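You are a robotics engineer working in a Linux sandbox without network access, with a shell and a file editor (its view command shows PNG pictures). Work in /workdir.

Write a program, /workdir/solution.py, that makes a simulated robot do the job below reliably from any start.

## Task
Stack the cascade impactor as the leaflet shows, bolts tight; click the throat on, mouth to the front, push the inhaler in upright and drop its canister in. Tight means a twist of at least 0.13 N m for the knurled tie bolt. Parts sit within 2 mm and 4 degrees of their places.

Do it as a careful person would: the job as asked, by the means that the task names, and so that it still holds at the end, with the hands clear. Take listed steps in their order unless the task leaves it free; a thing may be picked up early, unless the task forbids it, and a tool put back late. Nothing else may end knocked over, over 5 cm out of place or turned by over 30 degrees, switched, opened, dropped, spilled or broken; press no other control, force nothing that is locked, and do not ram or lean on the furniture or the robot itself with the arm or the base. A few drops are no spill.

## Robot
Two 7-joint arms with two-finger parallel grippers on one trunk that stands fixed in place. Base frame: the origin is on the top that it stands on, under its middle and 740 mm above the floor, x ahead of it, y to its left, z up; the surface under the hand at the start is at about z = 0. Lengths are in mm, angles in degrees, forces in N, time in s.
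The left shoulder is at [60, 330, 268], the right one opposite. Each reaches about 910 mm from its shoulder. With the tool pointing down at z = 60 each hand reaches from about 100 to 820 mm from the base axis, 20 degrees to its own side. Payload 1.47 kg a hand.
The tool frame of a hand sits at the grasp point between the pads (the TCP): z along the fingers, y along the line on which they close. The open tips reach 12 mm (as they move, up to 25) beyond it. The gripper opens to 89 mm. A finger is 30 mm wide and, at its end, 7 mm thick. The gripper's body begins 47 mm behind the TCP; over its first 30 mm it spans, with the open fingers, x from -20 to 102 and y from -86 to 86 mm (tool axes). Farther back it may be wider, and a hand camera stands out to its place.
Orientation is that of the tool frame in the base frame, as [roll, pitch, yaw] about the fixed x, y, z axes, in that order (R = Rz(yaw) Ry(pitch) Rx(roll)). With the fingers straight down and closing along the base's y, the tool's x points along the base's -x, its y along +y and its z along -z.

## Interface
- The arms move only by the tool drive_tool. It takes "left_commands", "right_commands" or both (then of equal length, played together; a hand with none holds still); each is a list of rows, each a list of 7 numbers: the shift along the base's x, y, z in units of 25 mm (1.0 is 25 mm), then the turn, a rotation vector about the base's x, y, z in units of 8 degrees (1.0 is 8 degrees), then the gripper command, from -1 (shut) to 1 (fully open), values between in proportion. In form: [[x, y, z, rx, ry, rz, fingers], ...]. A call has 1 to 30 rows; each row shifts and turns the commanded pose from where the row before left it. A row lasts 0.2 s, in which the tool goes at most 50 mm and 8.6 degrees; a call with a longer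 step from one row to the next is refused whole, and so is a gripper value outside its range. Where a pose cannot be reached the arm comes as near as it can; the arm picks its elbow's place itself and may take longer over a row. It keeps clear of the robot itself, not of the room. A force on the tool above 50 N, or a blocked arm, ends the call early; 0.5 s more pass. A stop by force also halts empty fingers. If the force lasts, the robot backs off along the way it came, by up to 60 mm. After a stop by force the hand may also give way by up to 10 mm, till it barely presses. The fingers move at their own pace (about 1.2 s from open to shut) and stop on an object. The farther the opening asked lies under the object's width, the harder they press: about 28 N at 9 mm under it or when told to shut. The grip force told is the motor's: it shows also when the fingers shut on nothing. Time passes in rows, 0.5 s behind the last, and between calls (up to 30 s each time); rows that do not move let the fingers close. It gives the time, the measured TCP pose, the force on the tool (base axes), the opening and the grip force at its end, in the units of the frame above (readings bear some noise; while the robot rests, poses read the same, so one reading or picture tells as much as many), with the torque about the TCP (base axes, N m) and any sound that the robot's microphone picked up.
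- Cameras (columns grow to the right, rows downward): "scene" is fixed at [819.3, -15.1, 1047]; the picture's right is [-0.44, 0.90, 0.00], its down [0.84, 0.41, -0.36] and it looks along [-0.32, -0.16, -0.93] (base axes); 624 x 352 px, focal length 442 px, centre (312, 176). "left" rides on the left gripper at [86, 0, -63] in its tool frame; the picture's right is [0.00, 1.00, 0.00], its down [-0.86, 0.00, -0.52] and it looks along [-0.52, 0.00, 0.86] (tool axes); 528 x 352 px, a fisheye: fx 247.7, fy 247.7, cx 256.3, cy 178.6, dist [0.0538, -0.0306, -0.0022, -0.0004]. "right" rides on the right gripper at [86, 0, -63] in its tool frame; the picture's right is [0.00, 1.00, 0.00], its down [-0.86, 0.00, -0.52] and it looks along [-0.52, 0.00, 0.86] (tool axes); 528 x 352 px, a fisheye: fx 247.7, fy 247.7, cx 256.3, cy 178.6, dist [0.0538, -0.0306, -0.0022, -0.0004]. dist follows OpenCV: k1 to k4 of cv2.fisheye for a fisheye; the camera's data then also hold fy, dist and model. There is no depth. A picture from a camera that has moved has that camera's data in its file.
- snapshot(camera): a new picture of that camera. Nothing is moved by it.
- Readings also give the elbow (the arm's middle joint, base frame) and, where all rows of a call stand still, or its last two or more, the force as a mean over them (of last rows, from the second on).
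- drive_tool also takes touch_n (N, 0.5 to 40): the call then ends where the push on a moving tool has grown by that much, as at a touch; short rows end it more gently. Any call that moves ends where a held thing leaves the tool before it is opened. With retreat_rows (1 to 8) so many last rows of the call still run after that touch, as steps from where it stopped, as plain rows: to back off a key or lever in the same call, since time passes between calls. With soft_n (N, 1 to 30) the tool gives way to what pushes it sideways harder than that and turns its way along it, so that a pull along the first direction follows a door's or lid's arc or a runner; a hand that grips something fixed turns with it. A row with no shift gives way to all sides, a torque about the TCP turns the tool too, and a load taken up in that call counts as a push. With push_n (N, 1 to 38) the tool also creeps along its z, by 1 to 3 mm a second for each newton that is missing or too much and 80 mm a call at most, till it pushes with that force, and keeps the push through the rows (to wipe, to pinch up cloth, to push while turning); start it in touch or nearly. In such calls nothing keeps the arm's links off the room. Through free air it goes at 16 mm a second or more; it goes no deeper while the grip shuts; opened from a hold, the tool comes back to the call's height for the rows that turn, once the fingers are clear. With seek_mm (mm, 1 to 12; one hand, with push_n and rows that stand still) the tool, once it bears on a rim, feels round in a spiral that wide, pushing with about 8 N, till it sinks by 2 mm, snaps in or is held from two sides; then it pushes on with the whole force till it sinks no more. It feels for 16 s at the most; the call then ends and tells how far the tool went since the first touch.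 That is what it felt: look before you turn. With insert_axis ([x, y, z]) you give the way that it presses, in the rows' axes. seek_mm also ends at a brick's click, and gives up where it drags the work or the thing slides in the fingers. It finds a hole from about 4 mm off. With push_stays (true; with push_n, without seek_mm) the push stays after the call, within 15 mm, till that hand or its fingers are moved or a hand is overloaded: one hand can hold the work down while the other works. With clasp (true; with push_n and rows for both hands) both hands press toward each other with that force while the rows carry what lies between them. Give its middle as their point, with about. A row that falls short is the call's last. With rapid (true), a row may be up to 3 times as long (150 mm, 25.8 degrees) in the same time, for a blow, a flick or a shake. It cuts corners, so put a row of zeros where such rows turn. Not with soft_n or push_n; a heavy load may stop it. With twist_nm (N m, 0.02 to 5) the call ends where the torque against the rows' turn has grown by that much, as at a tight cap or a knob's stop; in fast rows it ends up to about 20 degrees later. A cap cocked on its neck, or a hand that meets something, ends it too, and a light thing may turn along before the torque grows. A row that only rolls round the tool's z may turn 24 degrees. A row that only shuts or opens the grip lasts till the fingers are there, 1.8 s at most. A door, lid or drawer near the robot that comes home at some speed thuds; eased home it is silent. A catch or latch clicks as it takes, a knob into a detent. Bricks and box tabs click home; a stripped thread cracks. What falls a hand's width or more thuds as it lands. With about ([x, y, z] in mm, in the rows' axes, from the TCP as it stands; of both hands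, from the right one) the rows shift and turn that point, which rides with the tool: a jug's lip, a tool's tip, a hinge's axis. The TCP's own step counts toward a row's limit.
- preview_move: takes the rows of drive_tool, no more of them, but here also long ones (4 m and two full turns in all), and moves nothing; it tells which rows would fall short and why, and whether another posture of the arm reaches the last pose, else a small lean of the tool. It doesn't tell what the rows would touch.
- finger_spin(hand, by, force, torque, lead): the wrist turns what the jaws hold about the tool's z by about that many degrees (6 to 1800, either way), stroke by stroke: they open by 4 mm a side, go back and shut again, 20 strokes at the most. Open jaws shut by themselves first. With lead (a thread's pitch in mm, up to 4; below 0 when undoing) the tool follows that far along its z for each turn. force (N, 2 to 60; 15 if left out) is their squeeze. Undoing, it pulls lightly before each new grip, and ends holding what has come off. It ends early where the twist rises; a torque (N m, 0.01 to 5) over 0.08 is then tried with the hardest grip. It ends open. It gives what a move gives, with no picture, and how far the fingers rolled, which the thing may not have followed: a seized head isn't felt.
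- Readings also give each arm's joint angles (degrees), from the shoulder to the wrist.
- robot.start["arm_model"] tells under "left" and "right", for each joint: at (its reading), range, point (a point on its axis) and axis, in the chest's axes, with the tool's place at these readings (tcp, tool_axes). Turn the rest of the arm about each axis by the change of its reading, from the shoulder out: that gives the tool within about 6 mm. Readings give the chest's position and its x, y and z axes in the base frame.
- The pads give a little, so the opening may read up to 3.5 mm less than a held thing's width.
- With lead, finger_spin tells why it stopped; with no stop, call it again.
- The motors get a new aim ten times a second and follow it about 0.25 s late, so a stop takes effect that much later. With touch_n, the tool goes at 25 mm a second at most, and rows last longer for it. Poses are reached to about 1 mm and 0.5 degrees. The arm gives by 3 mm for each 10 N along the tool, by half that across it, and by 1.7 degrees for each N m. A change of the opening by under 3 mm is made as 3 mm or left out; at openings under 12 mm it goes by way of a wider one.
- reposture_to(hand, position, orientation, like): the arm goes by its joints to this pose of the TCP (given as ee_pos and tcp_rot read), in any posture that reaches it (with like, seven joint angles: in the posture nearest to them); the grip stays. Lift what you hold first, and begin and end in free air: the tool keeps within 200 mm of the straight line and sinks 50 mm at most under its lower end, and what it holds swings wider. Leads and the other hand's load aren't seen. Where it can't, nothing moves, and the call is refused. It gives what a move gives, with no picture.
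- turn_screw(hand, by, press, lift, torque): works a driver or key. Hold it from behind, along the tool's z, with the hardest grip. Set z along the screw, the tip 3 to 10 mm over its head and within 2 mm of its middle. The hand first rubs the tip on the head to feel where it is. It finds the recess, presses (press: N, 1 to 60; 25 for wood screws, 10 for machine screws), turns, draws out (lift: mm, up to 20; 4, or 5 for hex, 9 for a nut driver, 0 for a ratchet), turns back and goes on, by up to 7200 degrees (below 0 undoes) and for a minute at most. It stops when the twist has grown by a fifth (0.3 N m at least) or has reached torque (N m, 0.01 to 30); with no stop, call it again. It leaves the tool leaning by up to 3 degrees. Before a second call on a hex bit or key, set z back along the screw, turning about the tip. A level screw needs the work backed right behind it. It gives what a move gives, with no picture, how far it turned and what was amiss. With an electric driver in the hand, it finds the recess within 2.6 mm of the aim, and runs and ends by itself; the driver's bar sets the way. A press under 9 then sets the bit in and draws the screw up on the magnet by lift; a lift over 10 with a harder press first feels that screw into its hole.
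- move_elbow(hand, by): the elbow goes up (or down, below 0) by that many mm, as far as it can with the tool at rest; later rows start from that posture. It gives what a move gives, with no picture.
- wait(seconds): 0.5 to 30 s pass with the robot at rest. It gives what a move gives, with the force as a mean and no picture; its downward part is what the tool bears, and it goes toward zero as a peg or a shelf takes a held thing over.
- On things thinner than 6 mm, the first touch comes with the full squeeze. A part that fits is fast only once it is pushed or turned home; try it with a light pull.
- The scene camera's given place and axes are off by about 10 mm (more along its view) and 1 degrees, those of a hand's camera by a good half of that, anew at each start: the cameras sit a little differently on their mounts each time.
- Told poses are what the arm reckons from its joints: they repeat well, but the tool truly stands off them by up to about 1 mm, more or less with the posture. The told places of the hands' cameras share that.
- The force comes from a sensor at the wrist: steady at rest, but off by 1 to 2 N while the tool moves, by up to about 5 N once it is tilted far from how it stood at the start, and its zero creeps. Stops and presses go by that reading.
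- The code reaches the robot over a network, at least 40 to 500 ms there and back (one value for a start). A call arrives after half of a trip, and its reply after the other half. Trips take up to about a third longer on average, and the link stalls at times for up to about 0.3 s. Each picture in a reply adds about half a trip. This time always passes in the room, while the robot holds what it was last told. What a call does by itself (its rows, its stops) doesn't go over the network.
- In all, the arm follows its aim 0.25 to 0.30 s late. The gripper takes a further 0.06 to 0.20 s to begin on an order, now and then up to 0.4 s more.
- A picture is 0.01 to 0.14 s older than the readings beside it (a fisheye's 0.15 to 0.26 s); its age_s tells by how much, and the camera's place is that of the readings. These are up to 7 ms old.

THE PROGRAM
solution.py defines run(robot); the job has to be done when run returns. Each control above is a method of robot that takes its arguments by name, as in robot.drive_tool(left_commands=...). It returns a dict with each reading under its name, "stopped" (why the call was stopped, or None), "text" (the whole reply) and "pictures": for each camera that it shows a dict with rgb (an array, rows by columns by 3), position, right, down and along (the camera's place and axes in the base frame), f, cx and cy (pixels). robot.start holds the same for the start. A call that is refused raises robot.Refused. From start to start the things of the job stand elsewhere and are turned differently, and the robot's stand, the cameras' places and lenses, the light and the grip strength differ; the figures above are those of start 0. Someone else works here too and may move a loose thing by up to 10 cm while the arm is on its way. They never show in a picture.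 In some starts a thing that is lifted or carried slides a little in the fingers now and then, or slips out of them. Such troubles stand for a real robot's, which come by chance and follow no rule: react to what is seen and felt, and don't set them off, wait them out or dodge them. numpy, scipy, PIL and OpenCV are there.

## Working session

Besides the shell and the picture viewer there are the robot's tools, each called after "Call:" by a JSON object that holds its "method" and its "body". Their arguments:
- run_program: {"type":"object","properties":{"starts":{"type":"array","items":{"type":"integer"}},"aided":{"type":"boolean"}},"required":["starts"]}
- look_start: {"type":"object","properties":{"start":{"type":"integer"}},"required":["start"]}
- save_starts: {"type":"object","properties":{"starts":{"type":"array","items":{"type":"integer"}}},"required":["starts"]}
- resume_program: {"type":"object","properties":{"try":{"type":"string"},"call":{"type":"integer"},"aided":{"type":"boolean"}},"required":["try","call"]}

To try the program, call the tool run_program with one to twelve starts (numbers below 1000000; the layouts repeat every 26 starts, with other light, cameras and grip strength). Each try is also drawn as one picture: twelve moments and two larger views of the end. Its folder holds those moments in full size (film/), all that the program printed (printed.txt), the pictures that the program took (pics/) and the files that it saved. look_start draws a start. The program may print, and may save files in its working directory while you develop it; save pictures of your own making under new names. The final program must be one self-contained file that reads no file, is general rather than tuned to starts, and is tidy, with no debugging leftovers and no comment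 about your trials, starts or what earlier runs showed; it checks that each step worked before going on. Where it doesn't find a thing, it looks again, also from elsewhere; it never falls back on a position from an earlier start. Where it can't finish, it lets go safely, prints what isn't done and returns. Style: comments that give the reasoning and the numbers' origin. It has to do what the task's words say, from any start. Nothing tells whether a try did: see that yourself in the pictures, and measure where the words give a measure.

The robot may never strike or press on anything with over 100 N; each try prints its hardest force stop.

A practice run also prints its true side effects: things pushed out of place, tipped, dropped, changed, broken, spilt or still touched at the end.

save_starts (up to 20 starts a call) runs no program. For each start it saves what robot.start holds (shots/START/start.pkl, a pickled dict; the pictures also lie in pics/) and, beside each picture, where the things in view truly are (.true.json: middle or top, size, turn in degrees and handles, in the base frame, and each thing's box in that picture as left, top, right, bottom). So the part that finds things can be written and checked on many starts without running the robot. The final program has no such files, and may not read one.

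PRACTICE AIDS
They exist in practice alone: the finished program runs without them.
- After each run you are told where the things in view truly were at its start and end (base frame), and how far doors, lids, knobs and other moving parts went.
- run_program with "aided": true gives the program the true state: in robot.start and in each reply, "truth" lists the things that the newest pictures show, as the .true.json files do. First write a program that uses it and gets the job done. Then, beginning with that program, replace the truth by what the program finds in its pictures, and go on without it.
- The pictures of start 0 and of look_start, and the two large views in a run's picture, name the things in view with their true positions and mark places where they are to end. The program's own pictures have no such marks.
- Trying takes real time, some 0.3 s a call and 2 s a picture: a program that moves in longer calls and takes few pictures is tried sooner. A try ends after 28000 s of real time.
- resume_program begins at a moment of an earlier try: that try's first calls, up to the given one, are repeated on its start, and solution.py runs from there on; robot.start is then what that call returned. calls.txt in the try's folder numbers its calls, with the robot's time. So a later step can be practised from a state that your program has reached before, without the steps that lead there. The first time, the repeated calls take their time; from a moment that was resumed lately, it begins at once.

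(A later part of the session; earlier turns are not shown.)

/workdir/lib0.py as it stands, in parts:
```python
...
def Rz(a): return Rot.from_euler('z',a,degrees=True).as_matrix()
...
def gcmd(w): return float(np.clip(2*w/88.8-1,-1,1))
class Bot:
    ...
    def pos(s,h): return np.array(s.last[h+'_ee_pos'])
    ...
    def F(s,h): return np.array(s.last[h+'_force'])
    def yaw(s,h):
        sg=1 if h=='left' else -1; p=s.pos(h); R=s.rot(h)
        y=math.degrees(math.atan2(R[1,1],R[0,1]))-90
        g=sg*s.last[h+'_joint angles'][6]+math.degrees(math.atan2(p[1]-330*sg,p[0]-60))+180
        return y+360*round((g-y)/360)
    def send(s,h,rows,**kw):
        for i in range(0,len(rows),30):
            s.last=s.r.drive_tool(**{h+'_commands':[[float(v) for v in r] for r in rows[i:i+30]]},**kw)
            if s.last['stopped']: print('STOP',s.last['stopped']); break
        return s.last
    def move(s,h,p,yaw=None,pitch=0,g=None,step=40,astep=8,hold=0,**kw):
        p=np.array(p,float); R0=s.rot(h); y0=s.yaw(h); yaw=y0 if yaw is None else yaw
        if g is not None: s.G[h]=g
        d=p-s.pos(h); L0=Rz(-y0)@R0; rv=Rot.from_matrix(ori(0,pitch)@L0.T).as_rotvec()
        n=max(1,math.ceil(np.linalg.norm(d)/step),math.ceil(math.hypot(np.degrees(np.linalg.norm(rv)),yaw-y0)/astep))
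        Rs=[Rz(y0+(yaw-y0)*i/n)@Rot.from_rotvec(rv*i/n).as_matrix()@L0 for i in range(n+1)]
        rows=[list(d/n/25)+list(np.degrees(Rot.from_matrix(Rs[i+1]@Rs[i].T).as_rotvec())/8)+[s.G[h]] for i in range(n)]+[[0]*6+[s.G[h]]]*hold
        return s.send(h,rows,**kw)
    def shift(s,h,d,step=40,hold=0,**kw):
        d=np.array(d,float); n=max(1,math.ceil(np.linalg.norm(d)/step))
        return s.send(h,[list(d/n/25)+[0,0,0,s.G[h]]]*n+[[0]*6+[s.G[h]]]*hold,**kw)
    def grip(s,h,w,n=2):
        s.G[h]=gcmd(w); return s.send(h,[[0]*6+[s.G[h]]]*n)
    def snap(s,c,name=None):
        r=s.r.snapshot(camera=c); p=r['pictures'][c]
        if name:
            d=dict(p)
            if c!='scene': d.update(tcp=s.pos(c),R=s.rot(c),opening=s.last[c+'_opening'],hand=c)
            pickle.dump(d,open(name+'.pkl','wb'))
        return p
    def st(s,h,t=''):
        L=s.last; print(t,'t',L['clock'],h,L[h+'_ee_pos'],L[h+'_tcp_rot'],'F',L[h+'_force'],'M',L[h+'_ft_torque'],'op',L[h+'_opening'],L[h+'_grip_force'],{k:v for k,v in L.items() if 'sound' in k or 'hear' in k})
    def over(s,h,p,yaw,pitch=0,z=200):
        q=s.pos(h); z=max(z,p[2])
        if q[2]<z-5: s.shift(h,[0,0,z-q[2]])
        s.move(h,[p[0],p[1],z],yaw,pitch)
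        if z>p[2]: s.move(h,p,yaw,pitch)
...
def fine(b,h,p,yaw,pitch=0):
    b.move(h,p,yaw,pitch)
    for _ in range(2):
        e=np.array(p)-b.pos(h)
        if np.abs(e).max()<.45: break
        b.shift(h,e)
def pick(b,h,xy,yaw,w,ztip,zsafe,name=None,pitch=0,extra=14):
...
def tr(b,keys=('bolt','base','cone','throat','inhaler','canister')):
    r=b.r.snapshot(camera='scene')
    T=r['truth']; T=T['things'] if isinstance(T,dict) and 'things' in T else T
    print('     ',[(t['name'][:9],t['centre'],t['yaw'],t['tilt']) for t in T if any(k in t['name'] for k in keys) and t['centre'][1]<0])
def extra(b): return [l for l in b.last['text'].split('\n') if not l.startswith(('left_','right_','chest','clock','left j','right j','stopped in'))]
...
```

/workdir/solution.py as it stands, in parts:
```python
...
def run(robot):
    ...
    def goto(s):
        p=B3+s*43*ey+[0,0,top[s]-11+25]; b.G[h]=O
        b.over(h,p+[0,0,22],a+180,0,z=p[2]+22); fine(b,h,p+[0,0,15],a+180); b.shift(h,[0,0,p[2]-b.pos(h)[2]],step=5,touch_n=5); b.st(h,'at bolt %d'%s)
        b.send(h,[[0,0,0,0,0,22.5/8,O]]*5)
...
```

View /workdir/runs/010_start0/film.png

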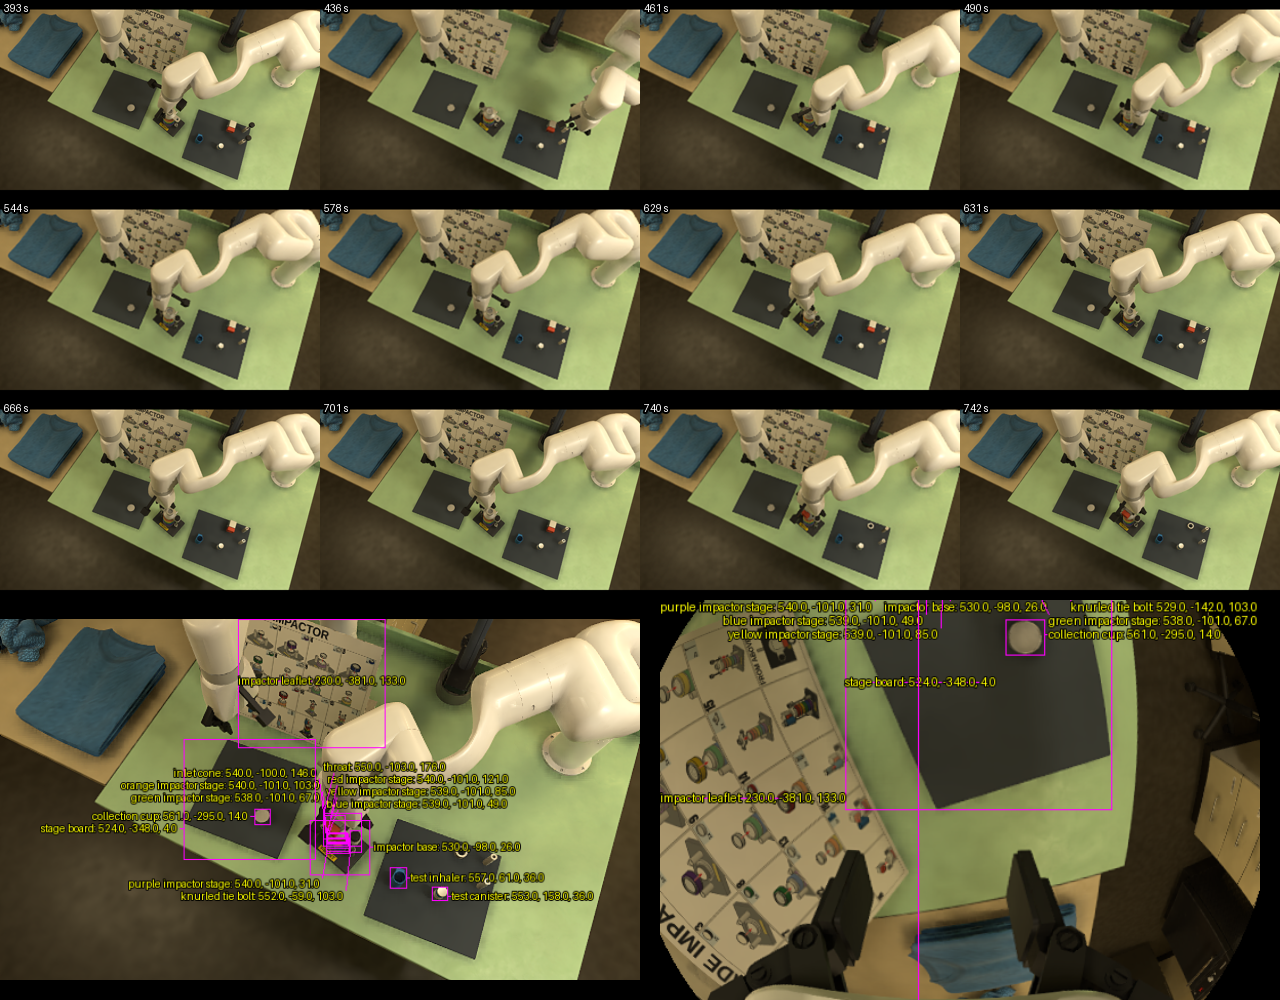

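```bash
cd /workdir && cat > main.py <<'EOF'
def run(robot):
    b=Bot(robot); h='left'
    B=np.array((539.93,-100.35)); a=-15; ey=Rz(a)[:,1]; ex=Rz(a)[:,0]; B3=np.array([*B,0])
    O=gcmd(27.5); top={1:163.,-1:163.}
    def goto(s):
        p=B3+s*43*ey+[0,0,top[s]-8+25]; b.G[h]=O
        b.over(h,p+[0,0,22],a+270,0,z=p[2]+22); fine(b,h,p+[0,0,13],a+270); b.shift(h,[0,0,p[2]-b.pos(h)[2]],step=5,touch_n=5); b.st(h,'at bolt %d'%s)
    def back(): b.G[h]=O; b.send(h,[[0]*6+[O]]); b.shift(h,[0,0,22])
    def rep(t):
        L=b.last; print(t,'yaw %.1f'%b.yaw(h),'M',L[h+'_ft_torque'],'F',L[h+'_force'],L.get('heard'))
    for s in (1,-1):
        goto(s); b.grip(h,0,1); b.send(h,[[0]*6+[-1]]*4); rep('shut'); 
        if s==1: print(b.last['text'])
        for k in range(14):
            b.send(h,[[0,0,0,0,0,-.5,-1]]*(4 if k<4 else 2)+[[0]*6+[-1]]*3); rep(k)
            if b.last[h+'_ft_torque'][2]<-.2: break
        back(); tr(b,('bolt','base','cone'))
    for s in (1,-1):
        goto(s); b.grip(h,0,1); b.send(h,[[0]*6+[-1]]*4); rep('shut')
        for k in range(14):
            b.send(h,[[0,0,0,0,0,-.5,-1]]*1+[[0]*6+[-1]]*3); rep(k)
        back(); tr(b,('bolt','base','cone'))
EOF
cat lib0.py main.py > solution.py
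```

```text
(no output)
```

Call:
{"method": "resume_program", "body": {"try": "010_start0", "call": 346, "aided": true}}

```text
start 0: the program ran to its end; ended at 754 s after 95 calls; force stops 0; side effects: none; picture: runs/011_start0/film.png
truly, at the start (base frame, mm): impactor base middle [529.0, -98.0, 26.0], turned 75.0 degrees; black filter cassette middle [624.0, 190.0, 14.0], turned 95.0 degrees; purple impactor stage middle [448.0, -441.0, 19.0], turned 95.0 degrees; collection cup middle [629.0, 122.0, 14.0], turned 95.0 degrees; blue impactor stage middle [535.0, -433.0, 19.0], turned 95.0 degrees; collection cup middle [635.0, 55.0, 14.0], turned 95.0 degrees; green impactor stage middle [440.0, -355.0, 19.0], turned 95.0 degrees; collection cup middle [606.0, -256.0, 14.0], turned 95.0 degrees; yellow impactor stage middle [520.0, -262.0, 19.0], turned 95.0 degrees; collection cup middle [614.0, -340.0, 14.0], turned 95.0 degrees; orange impactor stage middle [433.0, -270.0, 19.0], turned 95.0 degrees; collection cup middle [621.0, -425.0, 14.0], turned 95.0 degrees; red impactor stage middle [527.0, -348.0, 19.0], turned 95.0 degrees; inlet cone middle [459.0, 77.0, 26.0], turned 95.0 degrees; test inhaler middle [557.0, 61.0, 36.0], turned 95.0 degrees; test canister middle [553.0, 158.0, 36.0], turned 95.0 degrees
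truly, at the end (base frame, mm): impactor base middle [530.0, -98.0, 26.0], turned 75.0 degrees; purple impactor stage middle [540.0, -101.0, 31.0], turned 95.0 degrees; blue impactor stage middle [539.0, -101.0, 49.0], turned 94.0 degrees; green impactor stage middle [538.0, -101.0, 67.0], turned 94.0 degrees; collection cup middle [561.0, -295.0, 14.0], turned 97.0 degrees; yellow impactor stage middle [539.0, -101.0, 85.0], turned 93.0 degrees; orange impactor stage middle [539.0, -101.0, 103.0], turned 95.0 degrees; red impactor stage middle [540.0, -101.0, 121.0], turned 96.0 degrees; inlet cone middle [540.0, -100.0, 145.0], turned 74.0 degrees; test inhaler middle [557.0, 61.0, 36.0], turned 95.0 degrees; test canister middle [553.0, 158.0, 36.0], turned 95.0 degrees; knurled tie bolt middle [552.0, -59.0, 103.0], turned -58.0 degrees; knurled tie bolt middle [529.0, -142.0, 103.0], turned -58.0 degrees; throat middle [445.0, 173.0, 36.0], turned 95.0 degrees; stage board middle [524.0, -348.0, 4.0], turned 95.0 degrees; impactor leaflet middle [230.0, -381.0, 133.0], turned 92.0 degrees
00.0, 146.0], 74.0, 0), ('knurled t', [552.0, -59.0, 103.0], -14.0, 0), ('knurled t', [529.0, -142.0, 103.0], -3.0, 0)]
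at bolt 1 t 688.9 left [550.7, -58.9, 179.2] [-179.8, -0.3, 75.3] F [0.0, 0.3, 0.4] M [-0.07, 0.01, 0.03] op 27.7 0.0 {}
shut yaw 255.4 M [-0.1, 0.03, 0.04] F [2.5, -1.1, 0.3] None
0 yaw 251.6 M [-0.08, -0.01, 0.14] F [2.4, 0.0, 0.3] None
1 yaw 247.5 M [-0.06, 0.03, 0.15] F [3.1, 0.2, 0.2] None
2 yaw 243.3 M [-0.06, 0.02, 0.12] F [3.1, 0.1, 0.1] None
3 yaw 239.5 M [-0.05, 0.02, 0.13] F [3.1, -0.1, 0.3] None
4 yaw 235.4 M [-0.04, -0.02, 0.14] F [2.9, -0.2, 0.5] None
5 yaw 231.5 M [-0.03, -0.02, 0.14] F [2.9, -0.4, 0.1] None
6 yaw 227.4 M [-0.02, -0.06, 0.14] F [3.0, 0.3, 0.3] None
7 yaw 223.2 M [-0.05, -0.02, 0.11] F [2.7, -2.1, 0.2] None
8 yaw 219.6 M [-0.17, -0.14, 0.13] F [2.4, 0.5, 0.3] None
9 yaw 215.4 M [0.01, -0.04, 0.15] F [3.1, 0.5, 0.3] None
10 yaw 211.6 M [-0.05, -0.01, 0.14] F [0.5, 0.7, 0.6] None
11 yaw 207.5 M [-0.05, 0.01, 0.14] F [0.1, 0.2, 0.3] None
12 yaw 203.4 M [-0.06, -0.03, 0.14] F [0.0, 0.6, 0.2] None
13 yaw 199.5 M [-0.16, 0.06, 0.18] F [0.3, 0.5, 0.0] None
      [('impactor ', [530.0, -98.0, 26.0], 75.0, 0), ('inlet con', [540.0, -100.0, 145.0], 75.0, 0), ('knurled t', [552.0, -59.0, 103.0], -58.0, 0), ('knurled t', [529.0, -142.0, 103.0], -3.0, 0)]
at bolt -1 t 724.9 left [529.5, -142.1, 180.5] [-179.8, 0.3, 75.1] F [0.0, 0.4, 0.2] M [-0.07, 0.01, 0.03] op 27.7 0.0 {}
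shut yaw 255.1 M [-0.08, 0.05, 0.02] F [-1.5, 0.6, 0.6] None
0 yaw 251.1 M [-0.1, 0.04, 0.13] F [-0.3, 0.2, 0.4] None
1 yaw 247.2 M [0.0, -0.04, 0.11] F [0.1, 0.2, 0.5] None
2 yaw 243.4 M [-0.06, 0.04, 0.13] F [-0.1, -0.3, 0.4] None
3 yaw 239.1 M [-0.11, 0.07, 0.14] F [0.0, 0.1, 0.2] None
4 yaw 235.1 M [-0.01, -0.02, 0.12] F [0.1, 0.2, 0.2] None
5 yaw 231.4 M [-0.1, 0.06, 0.24] F [0.1, 0.2, 0.5] None
6 yaw 227.4 M [0.02, -0.04, 0.11] F [0.0, 0.1, 0.5] None
7 yaw 223.2 M [-0.04, 0.01, 0.15] F [0.0, 0.3, 0.4] None
8 yaw 219.3 M [-0.07, 0.02, 0.18] F [0.1, 0.2, 0.3] None
9 yaw 215.2 M [-0.08, 0.05, 0.19] F [0.4, 0.4, 0.2] None
10 yaw 211.1 M [-0.12, 0.09, 0.14] F [0.3, -0.1, 0.1] None
11 yaw 207.3 M [-0.06, -0.01, 0.18] F [0.1, 0.5, 0.2] None
12 yaw 203.4 M [-0.03, 0.06, 0.15] F [0.2, -0.3, 0.4] None
13 yaw 199.3 M [-0.15, 0.08, 0.18] F [0.4, -0.2, 0.2] None
      [('impactor ', [530.0, -98.0, 26.0], 75.0, 0), ('inlet con', [540.0, -100.0, 145.0], 74.0, 0), ('knurled t', [552.0, -59.0, 103.0], -58.0, 0), ('knurled t', [529.0, -142.0, 103.0], -58.0, 0)]
```

```bash
cd /workdir && cat runs/011_start0/printed.txt
```

```text
at bolt 1 t 605.9 left [551.2, -59.0, 179.5] [-180.0, -0.1, 75.1] F [-0.1, 0.4, 0.2] M [-0.07, -0.02, 0.02] op 28.0 0.1 {}
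shut yaw 255.1 M [-0.09, -0.02, 0.04] F [0.4, 0.8, 0.5] None
clock: 609.0
left_ee_pos: [551.5, -58.9, 179.9]
left_tcp_rot: [-179.7, 0.2, 75.1]
left_force: [0.4, 0.8, 0.5]
left_mean force: [0.19, 0.83, 0.59]
left_ft_torque: [-0.09, -0.02, 0.04]
left_opening: 21.6
left_grip_force: 28.4
left_joint angles: [43.9, 33.6, -7.9, 78.6, 5.0, 68.3, 110.6]
left_elbow: [213.1, 193.0, 483.3]
right_ee_pos: [449.9, -379.7, 259.7]
right_tcp_rot: [-180.0, 0.1, 75.2]
right_force: [-0.6, 0.2, -0.3]
right_mean force: [-0.58, 0.15, -0.13]
right_ft_torque: [-0.04, -0.08, 0.01]
right_opening: 64.4
right_grip_force: 0.0
right_joint angles: [67.5, -38.6, -59.9, 125.9, -33.6, 78.2, -53.4]
right_elbow: [40.1, -497.0, 513.1]
left joints allow a turn about the tool's z of: [310.0, -70.0]
chest position: [0.1, 0.0, 267.9]
chest axes: [[1.0, 0.0, 0.0], [0.0, 1.0, 0.0], [0.0, 0.0, 1.0]]
0 yaw 239.0 M [-0.06, -0.01, 0.02] F [0.2, 0.5, 0.2] None
1 yaw 223.2 M [-0.1, 0.01, 0.02] F [0.1, 0.6, 0.2] None
2 yaw 206.8 M [-0.09, -0.04, 0.05] F [-0.3, 0.5, 0.3] None
3 yaw 190.8 M [-0.09, 0.0, 0.05] F [0.0, 0.5, 0.3] None
4 yaw 183.0 M [-0.08, -0.03, 0.06] F [-0.4, 0.2, 0.6] None
5 yaw 174.9 M [-0.06, -0.02, 0.07] F [-0.2, 0.3, 0.4] None
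6 yaw 167.1 M [-0.07, -0.03, 0.07] F [-0.2, 0.4, 0.4] None
7 yaw 159.0 M [-0.09, -0.01, 0.09] F [-0.2, 0.3, 0.3] None
8 yaw 151.0 M [-0.06, -0.02, 0.08] F [-0.2, 0.2, 0.5] None
9 yaw 143.0 M [-0.05, -0.01, 0.09] F [-0.2, 0.1, 0.5] None
10 yaw 135.0 M [-0.07, -0.02, 0.12] F [0.0, 0.5, 0.3] None
11 yaw 126.9 M [-0.05, -0.02, 0.11] F [-0.4, 0.0, 0.7] None
12 yaw 119.1 M [-0.06, -0.05, 0.13] F [-0.4, 0.3, 0.4] None
13 yaw 111.2 M [-0.03, 0.0, 0.15] F [-0.4, 0.0, 0.5] None
      [('impactor ', [530.0, -98.0, 26.0], 75.0, 0), ('inlet con', [540.0, -100.0, 146.0], 75.0, 0), ('knurled t', [552.0, -59.0, 103.0], -14.0, 0), ('knurled t', [529.0, -142.0, 104.0], 140.0, 0)]
at bolt -1 t 648.6 left [528.6, -142.2, 178.9] [-179.9, 0.0, 75.1] F [-0.3, 0.1, 0.5] M [-0.04, -0.03, 0.02] op 27.7 0.1 {}
shut yaw 255.1 M [-0.1, -0.05, 0.03] F [1.1, 0.0, 0.6] None
0 yaw 238.8 M [-0.06, -0.02, 0.06] F [0.1, 0.6, 0.5] None
1 yaw 223.0 M [-0.05, -0.02, 0.05] F [-0.2, 0.2, 0.2] None
2 yaw 207.0 M [-0.06, -0.03, 0.07] F [-0.2, 0.3, 0.4] None
3 yaw 191.0 M [-0.07, -0.04, 0.09] F [-0.5, 0.1, 0.5] None
4 yaw 183.2 M [-0.06, 0.0, 0.07] F [0.0, 0.4, 0.6] None
5 yaw 174.9 M [-0.08, 0.01, 0.08] F [-0.2, 0.3, 0.6] None
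6 yaw 167.1 M [-0.02, -0.03, 0.07] F [0.0, 0.4, 0.4] None
7 yaw 158.9 M [-0.06, -0.02, 0.1] F [-0.5, 0.0, 0.6] None
8 yaw 151.1 M [-0.07, 0.0, 0.1] F [0.2, 0.2, 0.4] None
9 yaw 143.0 M [-0.07, 0.03, 0.08] F [-0.5, 0.1, 0.4] None
10 yaw 135.0 M [0.07, -0.12, 0.05] F [-0.8, 0.0, 0.5] None
11 yaw 127.0 M [0.0, -0.05, 0.07] F [-0.1, 0.2, 0.4] None
12 yaw 119.1 M [-0.08, 0.05, 0.11] F [-0.6, -0.1, 0.6] None
13 yaw 111.1 M [0.0, -0.03, 0.11] F [0.1, 0.3, 0.5] None
      [('impactor ', [530.0, -98.0, 26.0], 75.0, 0), ('inlet con', [540.0, -100.0, 146.0], 74.0, 0), ('knurled t', [552.0, -59.0, 103.0], -14.0, 0), ('knurled t', [529.0, -142.0, 103.0], -3.0, 0)]
at bolt 1 t 688.9 left [550.7, -58.9, 179.2] [-179.8, -0.3, 75.3] F [0.0, 0.3, 0.4] M [-0.07, 0.01, 0.03] op 27.7 0.0 {}
shut yaw 255.4 M [-0.1, 0.03, 0.04] F [2.5, -1.1, 0.3] None
0 yaw 251.6 M [-0.08, -0.01, 0.14] F [2.4, 0.0, 0.3] None
1 yaw 247.5 M [-0.06, 0.03, 0.15] F [3.1, 0.2, 0.2] None
2 yaw 243.3 M [-0.06, 0.02, 0.12] F [3.1, 0.1, 0.1] None
3 yaw 239.5 M [-0.05, 0.02, 0.13] F [3.1, -0.1, 0.3] None
4 yaw 235.4 M [-0.04, -0.02, 0.14] F [2.9, -0.2, 0.5] None
5 yaw 231.5 M [-0.03, -0.02, 0.14] F [2.9, -0.4, 0.1] None
6 yaw 227.4 M [-0.02, -0.06, 0.14] F [3.0, 0.3, 0.3] None
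7 yaw 223.2 M [-0.05, -0.02, 0.11] F [2.7, -2.1, 0.2] None
8 yaw 219.6 M [-0.17, -0.14, 0.13] F [2.4, 0.5, 0.3] None
9 yaw 215.4 M [0.01, -0.04, 0.15] F [3.1, 0.5, 0.3] None
10 yaw 211.6 M [-0.05, -0.01, 0.14] F [0.5, 0.7, 0.6] None
11 yaw 207.5 M [-0.05, 0.01, 0.14] F [0.1, 0.2, 0.3] None
12 yaw 203.4 M [-0.06, -0.03, 0.14] F [0.0, 0.6, 0.2] None
13 yaw 199.5 M [-0.16, 0.06, 0.18] F [0.3, 0.5, 0.0] None
      [('impactor ', [530.0, -98.0, 26.0], 75.0, 0), ('inlet con', [540.0, -100.0, 145.0], 75.0, 0), ('knurled t', [552.0, -59.0, 103.0], -58.0, 0), ('knurled t', [529.0, -142.0, 103.0], -3.0, 0)]
at bolt -1 t 724.9 left [529.5, -142.1, 180.5] [-179.8, 0.3, 75.1] F [0.0, 0.4, 0.2] M [-0.07, 0.01, 0.03] op 27.7 0.0 {}
shut yaw 255.1 M [-0.08, 0.05, 0.02] F [-1.5, 0.6, 0.6] None
0 yaw 251.1 M [-0.1, 0.04, 0.13] F [-0.3, 0.2, 0.4] None
1 yaw 247.2 M [0.0, -0.04, 0.11] F [0.1, 0.2, 0.5] None
2 yaw 243.4 M [-0.06, 0.04, 0.13] F [-0.1, -0.3, 0.4] None
3 yaw 239.1 M [-0.11, 0.07, 0.14] F [0.0, 0.1, 0.2] None
4 yaw 235.1 M [-0.01, -0.02, 0.12] F [0.1, 0.2, 0.2] None
5 yaw 231.4 M [-0.1, 0.06, 0.24] F [0.1, 0.2, 0.5] None
6 yaw 227.4 M [0.02, -0.04, 0.11] F [0.0, 0.1, 0.5] None
7 yaw 223.2 M [-0.04, 0.01, 0.15] F [0.0, 0.3, 0.4] None
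8 yaw 219.3 M [-0.07, 0.02, 0.18] F [0.1, 0.2, 0.3] None
9 yaw 215.2 M [-0.08, 0.05, 0.19] F [0.4, 0.4, 0.2] None
10 yaw 211.1 M [-0.12, 0.09, 0.14] F [0.3, -0.1, 0.1] None
11 yaw 207.3 M [-0.06, -0.01, 0.18] F [0.1, 0.5, 0.2] None
12 yaw 203.4 M [-0.03, 0.06, 0.15] F [0.2, -0.3, 0.4] None
13 yaw 199.3 M [-0.15, 0.08, 0.18] F [0.4, -0.2, 0.2] None
      [('impactor ', [530.0, -98.0, 26.0], 75.0, 0), ('inlet con', [540.0, -100.0, 145.0], 74.0, 0), ('knurled t', [552.0, -59.0, 103.0], -58.0, 0), ('knurled t', [529.0, -142.0, 103.0], -58.0, 0)]
```

```bash
cd /workdir && cat > main.py <<'EOF'
def run(robot):
    b=Bot(robot); h='left'
    B=np.array((539.93,-100.35)); a=-15; ey=Rz(a)[:,1]; ex=Rz(a)[:,0]; B3=np.array([*B,0])
    O=gcmd(27.5); top={1:163.,-1:163.}
    def goto(s):
        p=B3+s*43*ey+[0,0,top[s]-9+25]; b.G[h]=O
        b.over(h,p+[0,0,14],a+270,0,z=p[2]+14); b.shift(h,[0,0,p[2]-b.pos(h)[2]],step=5)
    def back(): b.G[h]=O; b.send(h,[[0]*6+[O]]+[[0,0,14/25,0,0,0,O]])
    def rep(t):
        L=b.last; print(t,'turned %.1f'%(255-b.yaw(h)),'M',L[h+'_ft_torque'],'F',L[h+'_force'],L.get('heard'))
    for tw in (.08,.12,.16,.2,.25,.3,.4,.5):
      for s in (1,-1):
        goto(s); b.grip(h,0,1)
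        b.send(h,[[0,0,0,0,0,-.6,-1]]*30,twist_nm=tw); rep('%d %.2f'%(s,tw))
        back()
      tr(b,('bolt','base','cone'))
EOF
cat lib0.py main.py > solution.py
```

```text
(no output)
```

Call:
{"method": "resume_program", "body": {"try": "010_start0", "call": 346, "aided": true}}

```text
start 0: the program ran to its end; ended at 797 s after 88 calls; force stops 0; side effects: none; picture: runs/012_start0/film.png
truly, at the start (base frame, mm): impactor base middle [529.0, -98.0, 26.0], turned 75.0 degrees; black filter cassette middle [624.0, 190.0, 14.0], turned 95.0 degrees; purple impactor stage middle [448.0, -441.0, 19.0], turned 95.0 degrees; collection cup middle [629.0, 122.0, 14.0], turned 95.0 degrees; blue impactor stage middle [535.0, -433.0, 19.0], turned 95.0 degrees; collection cup middle [635.0, 55.0, 14.0], turned 95.0 degrees; green impactor stage middle [440.0, -355.0, 19.0], turned 95.0 degrees; collection cup middle [606.0, -256.0, 14.0], turned 95.0 degrees; yellow impactor stage middle [520.0, -262.0, 19.0], turned 95.0 degrees; collection cup middle [614.0, -340.0, 14.0], turned 95.0 degrees; orange impactor stage middle [433.0, -270.0, 19.0], turned 95.0 degrees; collection cup middle [621.0, -425.0, 14.0], turned 95.0 degrees; red impactor stage middle [527.0, -348.0, 19.0], turned 95.0 degrees; inlet cone middle [459.0, 77.0, 26.0], turned 95.0 degrees; test inhaler middle [557.0, 61.0, 36.0], turned 95.0 degrees; test canister middle [553.0, 158.0, 36.0], turned 95.0 degrees
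truly, at the end (base frame, mm): impactor base middle [529.0, -98.0, 26.0], turned 75.0 degrees; purple impactor stage middle [540.0, -101.0, 31.0], turned 94.0 degrees; blue impactor stage middle [539.0, -101.0, 49.0], turned 94.0 degrees; green impactor stage middle [538.0, -101.0, 67.0], turned 94.0 degrees; collection cup middle [561.0, -295.0, 14.0], turned 97.0 degrees; yellow impactor stage middle [539.0, -101.0, 85.0], turned 93.0 degrees; orange impactor stage middle [539.0, -100.0, 103.0], turned 95.0 degrees; red impactor stage middle [540.0, -101.0, 121.0], turned 96.0 degrees; inlet cone middle [540.0, -100.0, 145.0], turned 74.0 degrees; test inhaler middle [557.0, 61.0, 36.0], turned 95.0 degrees; test canister middle [553.0, 158.0, 36.0], turned 95.0 degrees; knurled tie bolt middle [552.0, -59.0, 103.0], turned -99.0 degrees; knurled tie bolt middle [529.0, -142.0, 103.0], turned -63.0 degrees; throat middle [445.0, 173.0, 36.0], turned 95.0 degrees; stage board middle [524.0, -348.0, 4.0], turned 95.0 degrees; impactor leaflet middle [230.0, -381.0, 133.0], turned 92.0 degrees
.0, 26.0], 75.0, 0), ('inlet con', [540.0, -100.0, 146.0], 75.0, 0), ('knurled t', [552.0, -59.0, 103.0], 12.0, 0), ('knurled t', [529.0, -142.0, 103.0], 42.0, 0)]
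STOP stopped in row 3 (left hand): the torque grew by the amount asked; the commanded pose is now the measured one
1 0.20 turned 10.2 M [-0.07, 0.02, -0.06] F [0.6, 0.6, 0.4] None
STOP stopped in row 9 (left hand): the torque grew by the amount asked; the commanded pose is now the measured one
-1 0.20 turned 33.0 M [-0.05, 0.0, -0.08] F [0.0, 0.3, 0.3] None
      [('impactor ', [530.0, -98.0, 26.0], 75.0, 0), ('inlet con', [540.0, -100.0, 146.0], 75.0, 0), ('knurled t', [551.0, -59.0, 103.0], 3.0, 0), ('knurled t', [529.0, -142.0, 103.0], 9.0, 0)]
STOP stopped in row 10 (left hand): the torque grew by the amount asked; the commanded pose is now the measured one
1 0.25 turned 40.7 M [-0.07, -0.02, -0.08] F [0.1, 0.7, 0.4] None
STOP stopped in row 10 (left hand): the torque grew by the amount asked; the commanded pose is now the measured one
-1 0.25 turned 40.1 M [-0.04, -0.03, -0.13] F [0.1, 0.5, 0.5] None
      [('impactor ', [530.0, -98.0, 26.0], 75.0, 0), ('inlet con', [540.0, -100.0, 145.0], 75.0, 0), ('knurled t', [552.0, -59.0, 103.0], -40.0, 0), ('knurled t', [529.0, -142.0, 103.0], -22.0, 0)]
STOP stopped in row 9 (left hand): the torque grew by the amount asked; the commanded pose is now the measured one
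1 0.30 turned 39.2 M [-0.06, 0.04, -0.14] F [0.5, 0.8, 0.5] None
STOP stopped in row 7 (left hand): the torque grew by the amount asked; the commanded pose is now the measured one
-1 0.30 turned 29.8 M [-0.04, -0.01, -0.11] F [0.2, 0.5, 0.3] None
      [('impactor ', [530.0, -98.0, 26.0], 75.0, 0), ('inlet con', [540.0, -100.0, 145.0], 75.0, 0), ('knurled t', [552.0, -59.0, 103.0], -64.0, 0), ('knurled t', [529.0, -142.0, 103.0], -52.0, 0)]
1 0.40 turned 143.7 M [-0.09, 0.04, 0.16] F [0.2, 0.4, 0.2] None
-1 0.40 turned 143.7 M [0.0, -0.01, 0.19] F [0.9, 2.5, 0.6] None
      [('impactor ', [530.0, -98.0, 26.0], 75.0, 0), ('inlet con', [540.0, -100.0, 145.0], 74.0, 0), ('knurled t', [552.0, -59.0, 103.0], -86.0, 0), ('knurled t', [529.0, -142.0, 103.0], -63.0, 0)]
1 0.50 turned 143.4 M [-0.09, 0.02, 0.23] F [0.2, 0.6, 0.3] None
-1 0.50 turned 143.5 M [-0.06, 0.01, 0.19] F [-2.4, -1.7, 0.7] None
      [('impactor ', [529.0, -98.0, 26.0], 75.0, 0), ('inlet con', [540.0, -100.0, 145.0], 74.0, 0), ('knurled t', [552.0, -59.0, 103.0], -99.0, 0), ('knurled t', [529.0, -142.0, 103.0], -63.0, 0)]
```

```bash
cd /workdir && grep -v STOP runs/012_start0/printed.txt
```

```text
1 0.08 turned 73.2 M [-0.05, -0.05, -0.02] F [2.0, -0.1, 0.1] None
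-1 0.08 turned 28.4 M [-0.07, -0.04, -0.02] F [-0.2, 0.3, 0.6] None
      [('impactor ', [530.0, -98.0, 26.0], 75.0, 0), ('inlet con', [540.0, -100.0, 146.0], 75.0, 0), ('knurled t', [551.0, -59.0, 103.0], 56.0, 0), ('knurled t', [529.0, -142.0, 103.0], 112.0, 0)]
1 0.12 turned 15.2 M [-0.06, -0.04, -0.03] F [-0.2, 0.4, 0.2] None
-1 0.12 turned 38.7 M [-0.07, 0.0, -0.01] F [-0.1, 0.2, 0.4] None
      [('impactor ', [530.0, -98.0, 26.0], 75.0, 0), ('inlet con', [540.0, -100.0, 146.0], 75.0, 0), ('knurled t', [552.0, -59.0, 103.0], 41.0, 0), ('knurled t', [529.0, -142.0, 103.0], 74.0, 0)]
1 0.16 turned 29.4 M [-0.06, -0.02, -0.03] F [0.5, 0.1, 0.5] None
-1 0.16 turned 32.2 M [-0.05, -0.05, -0.08] F [-0.2, 0.6, 0.3] None
      [('impactor ', [530.0, -98.0, 26.0], 75.0, 0), ('inlet con', [540.0, -100.0, 146.0], 75.0, 0), ('knurled t', [552.0, -59.0, 103.0], 12.0, 0), ('knurled t', [529.0, -142.0, 103.0], 42.0, 0)]
1 0.20 turned 10.2 M [-0.07, 0.02, -0.06] F [0.6, 0.6, 0.4] None
-1 0.20 turned 33.0 M [-0.05, 0.0, -0.08] F [0.0, 0.3, 0.3] None
      [('impactor ', [530.0, -98.0, 26.0], 75.0, 0), ('inlet con', [540.0, -100.0, 146.0], 75.0, 0), ('knurled t', [551.0, -59.0, 103.0], 3.0, 0), ('knurled t', [529.0, -142.0, 103.0], 9.0, 0)]
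1 0.25 turned 40.7 M [-0.07, -0.02, -0.08] F [0.1, 0.7, 0.4] None
-1 0.25 turned 40.1 M [-0.04, -0.03, -0.13] F [0.1, 0.5, 0.5] None
      [('impactor ', [530.0, -98.0, 26.0], 75.0, 0), ('inlet con', [540.0, -100.0, 145.0], 75.0, 0), ('knurled t', [552.0, -59.0, 103.0], -40.0, 0), ('knurled t', [529.0, -142.0, 103.0], -22.0, 0)]
1 0.30 turned 39.2 M [-0.06, 0.04, -0.14] F [0.5, 0.8, 0.5] None
-1 0.30 turned 29.8 M [-0.04, -0.01, -0.11] F [0.2, 0.5, 0.3] None
      [('impactor ', [530.0, -98.0, 26.0], 75.0, 0), ('inlet con', [540.0, -100.0, 145.0], 75.0, 0), ('knurled t', [552.0, -59.0, 103.0], -64.0, 0), ('knurled t', [529.0, -142.0, 103.0], -52.0, 0)]
1 0.40 turned 143.7 M [-0.09, 0.04, 0.16] F [0.2, 0.4, 0.2] None
-1 0.40 turned 143.7 M [0.0, -0.01, 0.19] F [0.9, 2.5, 0.6] None
      [('impactor ', [530.0, -98.0, 26.0], 75.0, 0), ('inlet con', [540.0, -100.0, 145.0], 74.0, 0), ('knurled t', [552.0, -59.0, 103.0], -86.0, 0), ('knurled t', [529.0, -142.0, 103.0], -63.0, 0)]
1 0.50 turned 143.4 M [-0.09, 0.02, 0.23] F [0.2, 0.6, 0.3] None
-1 0.50 turned 143.5 M [-0.06, 0.01, 0.19] F [-2.4, -1.7, 0.7] None
      [('impactor ', [529.0, -98.0, 26.0], 75.0, 0), ('inlet con', [540.0, -100.0, 145.0], 74.0, 0), ('knurled t', [552.0, -59.0, 103.0], -99.0, 0), ('knurled t', [529.0, -142.0, 103.0], -63.0, 0)]
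```

```bash
cd /workdir && cat > main.py <<'EOF'
def run(robot):
    b=Bot(robot); h='left'
    B=np.array((539.93,-100.35)); a=-15; ey=Rz(a)[:,1]; ex=Rz(a)[:,0]; B3=np.array([*B,0])
    O=gcmd(27.5); top={1:163.,-1:163.}
    for s in (1,-1):
        p=B3+s*43*ey+[0,0,top[s]-9+25]; b.G[h]=O
        b.over(h,p+[0,0,14],a+270,0,z=p[2]+14); b.shift(h,[0,0,p[2]-b.pos(h)[2]],step=5)
        b.send(h,[[0]*6+[-1]]+[[0,0,0,0,0,-2,-1]]*12+[[0]*6+[-1]]*2); b.st(h,'tight')
        b.G[h]=O; b.send(h,[[0]*6+[O]]+[[0,0,14/25,0,0,0,O]])
    g=pick(b,h,(436,172.4),184.6,30,33,240)
    p=np.array([*B,g[2]+140])
    b.over(h,p+[0,0,30],a+180,0,z=p[2]+30); fine(b,h,p+[0,0,16],a+180)
    b.shift(h,[0,0,p[2]-3-b.pos(h)[2]],step=2,touch_n=4); b.st(h,'throat touch')
    for f in (10,14,18,22,26):
        b.send(h,[[0]*6+[-1]]*8,push_n=f,soft_n=2); b.st(h,'throat push %d'%f); print(b.pos(h)-p,extra(b))
        if b.last.get('heard'): break
    b.grip(h,45); b.st(h,'open'); b.shift(h,[0,0,45]); tr(b)
    b.move(h,(400,250,300),180)
    h='right'; b.G[h]=gcmd(43)
    ax=np.array((565.2,62.9))+3*Rz(4.6)[:2,0]
    g=pick(b,h,ax,184.6,29,16,290,'inh')
    p=B3+ex*(48.2+3)+[0,0,g[2]+163.2]
    b.over(h,p+ex*22+[0,0,30],a+180,0,z=p[2]+50); b.snap(h,'inh_over'); fine(b,h,p+ex*22,a+180); b.st(h,'before'); b.snap(h,'inh_before')
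    for d in (16,12,8,4,2,1,0):
        b.shift(h,p+ex*d-b.pos(h),step=2,hold=2); b.st(h,'in %d'%d); print((b.pos(h)-p)@Rz(a),b.F(h)@Rz(a))
        if b.F(h)@ex>2: break
    tr(b); b.snap(h,'inh_in')
    b.grip(h,42); b.shift(h,[0,0,62],step=10); tr(b); b.snap(h,'inh_let')
    q=B3+ex*23.6+[0,0,193]; b.G[h]=1
    b.move(h,q+[0,0,60],a+270); b.snap(h,'sq_over'); b.shift(h,[0,0,-60],step=5,touch_n=3); b.st(h,'sq down'); b.snap(h,'sq_down')
    b.G[h]=-1; b.send(h,[[0]*6+[-1]]*4); b.st(h,'sq'); print(extra(b)); b.snap(h,'sq_shut'); tr(b)
    b.G[h]=1; b.send(h,[[0]*6+[1]]); b.shift(h,[0,0,62],step=10); tr(b); b.snap(h,'sq_done')
    # canister
    g=pick(b,h,(553,158.7),220,23,50,290,'can')
    p=B3+ex*48.2+[0,0,227.4-8+g[2]]
    b.over(h,p+[0,0,10],200,0,z=p[2]+10); b.snap(h,'can_over'); fine(b,h,p+[0,0,4],200)
    b.shift(h,[0,0,-44],step=2,touch_n=3); b.st(h,'can in'); print(b.pos(h)-p); tr(b)
    b.grip(h,36); b.st(h,'let'); b.shift(h,[0,0,50],step=10); b.snap(h,'can_done'); tr(b)
EOF
cat lib0.py main.py > solution.py
```

```text
(no output)
```

Call:
{"method": "resume_program", "body": {"try": "010_start0", "call": 346, "aided": true}}

```text
start 0: the program ran to its end; ended at 758 s after 91 calls; force stops 0; side effects: none; picture: runs/013_start0/film.png
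truly, at the start (base frame, mm): impactor base middle [529.0, -98.0, 26.0], turned 75.0 degrees; black filter cassette middle [624.0, 190.0, 14.0], turned 95.0 degrees; purple impactor stage middle [448.0, -441.0, 19.0], turned 95.0 degrees; collection cup middle [629.0, 122.0, 14.0], turned 95.0 degrees; blue impactor stage middle [535.0, -433.0, 19.0], turned 95.0 degrees; collection cup middle [635.0, 55.0, 14.0], turned 95.0 degrees; green impactor stage middle [440.0, -355.0, 19.0], turned 95.0 degrees; collection cup middle [606.0, -256.0, 14.0], turned 95.0 degrees; yellow impactor stage middle [520.0, -262.0, 19.0], turned 95.0 degrees; collection cup middle [614.0, -340.0, 14.0], turned 95.0 degrees; orange impactor stage middle [433.0, -270.0, 19.0], turned 95.0 degrees; collection cup middle [621.0, -425.0, 14.0], turned 95.0 degrees; red impactor stage middle [527.0, -348.0, 19.0], turned 95.0 degrees; inlet cone middle [459.0, 77.0, 26.0], turned 95.0 degrees; test inhaler middle [557.0, 61.0, 36.0], turned 95.0 degrees; test canister middle [553.0, 158.0, 36.0], turned 95.0 degrees
truly, at the end (base frame, mm): impactor base middle [528.0, -98.0, 26.0], turned 73.0 degrees; purple impactor stage middle [539.0, -102.0, 31.0], turned 93.0 degrees; blue impactor stage middle [538.0, -101.0, 49.0], turned 93.0 degrees; green impactor stage middle [537.0, -101.0, 67.0], turned 93.0 degrees; collection cup middle [561.0, -295.0, 14.0], turned 97.0 degrees; yellow impactor stage middle [538.0, -102.0, 85.0], turned 92.0 degrees; orange impactor stage middle [538.0, -101.0, 103.0], turned 93.0 degrees; red impactor stage middle [539.0, -101.0, 121.0], turned 95.0 degrees; inlet cone middle [539.0, -100.0, 145.0], turned 73.0 degrees; test inhaler middle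 [581.0, -111.0, 199.0], turned 79.0 degrees; test canister middle [590.0, -112.0, 214.0], turned 74.0 degrees; knurled tie bolt middle [551.0, -60.0, 103.0], turned -54.0 degrees; knurled tie bolt middle [527.0, -142.0, 103.0], turned -35.0 degrees; throat middle [549.0, -103.0, 176.0], turned 75.0 degrees; inlet board middle [532.0, 145.0, 33.0], turned 95.0 degrees; stage board middle [524.0, -348.0, 4.0], turned 95.0 degrees
, 0), ('test inha', [580.0, -111.0, 200.0], 75.0, 0), ('knurled t', [551.0, -60.0, 103.0], -54.0, 0), ('knurled t', [527.0, -142.0, 103.0], -35.0, 0), ('throat', [549.0, -103.0, 176.0], 75.0, 0)]
      [('impactor ', [528.0, -98.0, 26.0], 73.0, 0), ('inlet con', [539.0, -100.0, 145.0], 73.0, 0), ('test inha', [581.0, -111.0, 199.0], 78.0, 3), ('knurled t', [551.0, -60.0, 103.0], -54.0, 0), ('knurled t', [527.0, -142.0, 103.0], -35.0, 0), ('throat', [549.0, -103.0, 176.0], 75.0, 0)]
sq down t 712.5 right [562.7, -106.7, 192.6] [-179.9, 0.1, 75.0] F [-0.5, 0.2, 0.1] M [-0.05, -0.07, 0.02] op 88.8 0.2 {}
sq t 719.3 right [562.9, -106.7, 193.7] [179.9, 0.2, 75.0] F [-2.0, -0.4, 2.6] M [0.01, -0.21, 0.04] op 79.2 28.0 {}
[]
      [('impactor ', [528.0, -98.0, 26.0], 73.0, 0), ('inlet con', [539.0, -100.0, 145.0], 73.0, 0), ('test inha', [580.0, -110.0, 199.0], 78.0, 0), ('knurled t', [551.0, -60.0, 103.0], -54.0, 0), ('knurled t', [527.0, -142.0, 103.0], -35.0, 0), ('throat', [549.0, -103.0, 176.0], 75.0, 0)]
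      [('impactor ', [528.0, -98.0, 26.0], 73.0, 0), ('inlet con', [539.0, -100.0, 145.0], 73.0, 0), ('test inha', [581.0, -111.0, 199.0], 78.0, 3), ('knurled t', [551.0, -60.0, 103.0], -54.0, 0), ('knurled t', [527.0, -142.0, 103.0], -35.0, 0), ('throat', [549.0, -103.0, 176.0], 75.0, 0)]
grip can t 739.4 right [553.3, 157.8, 75.1] [-180.0, 0.1, 39.9] F [-0.3, 0.3, 0.2] M [-0.05, -0.01, 0.02] op 22.7 28.2 {}
  lifted t 741.3 right [553.3, 157.7, 145.4] [-180.0, 0.1, 39.9] F [-0.6, 0.1, -0.1] M [-0.03, -0.08, 0.01] op 22.7 28.0 {}
can in t 753.1 right [586.9, -112.2, 255.1] [-179.8, -0.3, 19.9] F [-0.6, 0.1, 0.0] M [-0.02, -0.08, 0.01] op 22.7 28.3 {}
[  0.41   0.63 -39.4 ]
      [('impactor ', [528.0, -98.0, 26.0], 73.0, 0), ('inlet con', [539.0, -100.0, 145.0], 73.0, 0), ('test inha', [580.0, -110.0, 199.0], 79.0, 0), ('test cani', [587.0, -112.0, 216.0], 75.0, 0), ('knurled t', [551.0, -60.0, 103.0], -54.0, 0), ('knurled t', [527.0, -142.0, 103.0], -35.0, 0), ('throat', [549.0, -103.0, 176.0], 75.0, 0)]
let t 755.4 right [586.9, -112.3, 255.3] [-179.8, -0.3, 19.9] F [-0.5, 0.2, 0.1] M [-0.03, -0.06, 0.02] op 35.6 0.1 {}
      [('impactor ', [528.0, -98.0, 26.0], 73.0, 0), ('inlet con', [539.0, -100.0, 145.0], 73.0, 0), ('test inha', [581.0, -111.0, 199.0], 79.0, 3), ('test cani', [590.0, -112.0, 214.0], 74.0, 3), ('knurled t', [551.0, -60.0, 103.0], -54.0, 0), ('knurled t', [527.0, -142.0, 103.0], -35.0, 0), ('throat', [549.0, -103.0, 176.0], 75.0, 0)]
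```

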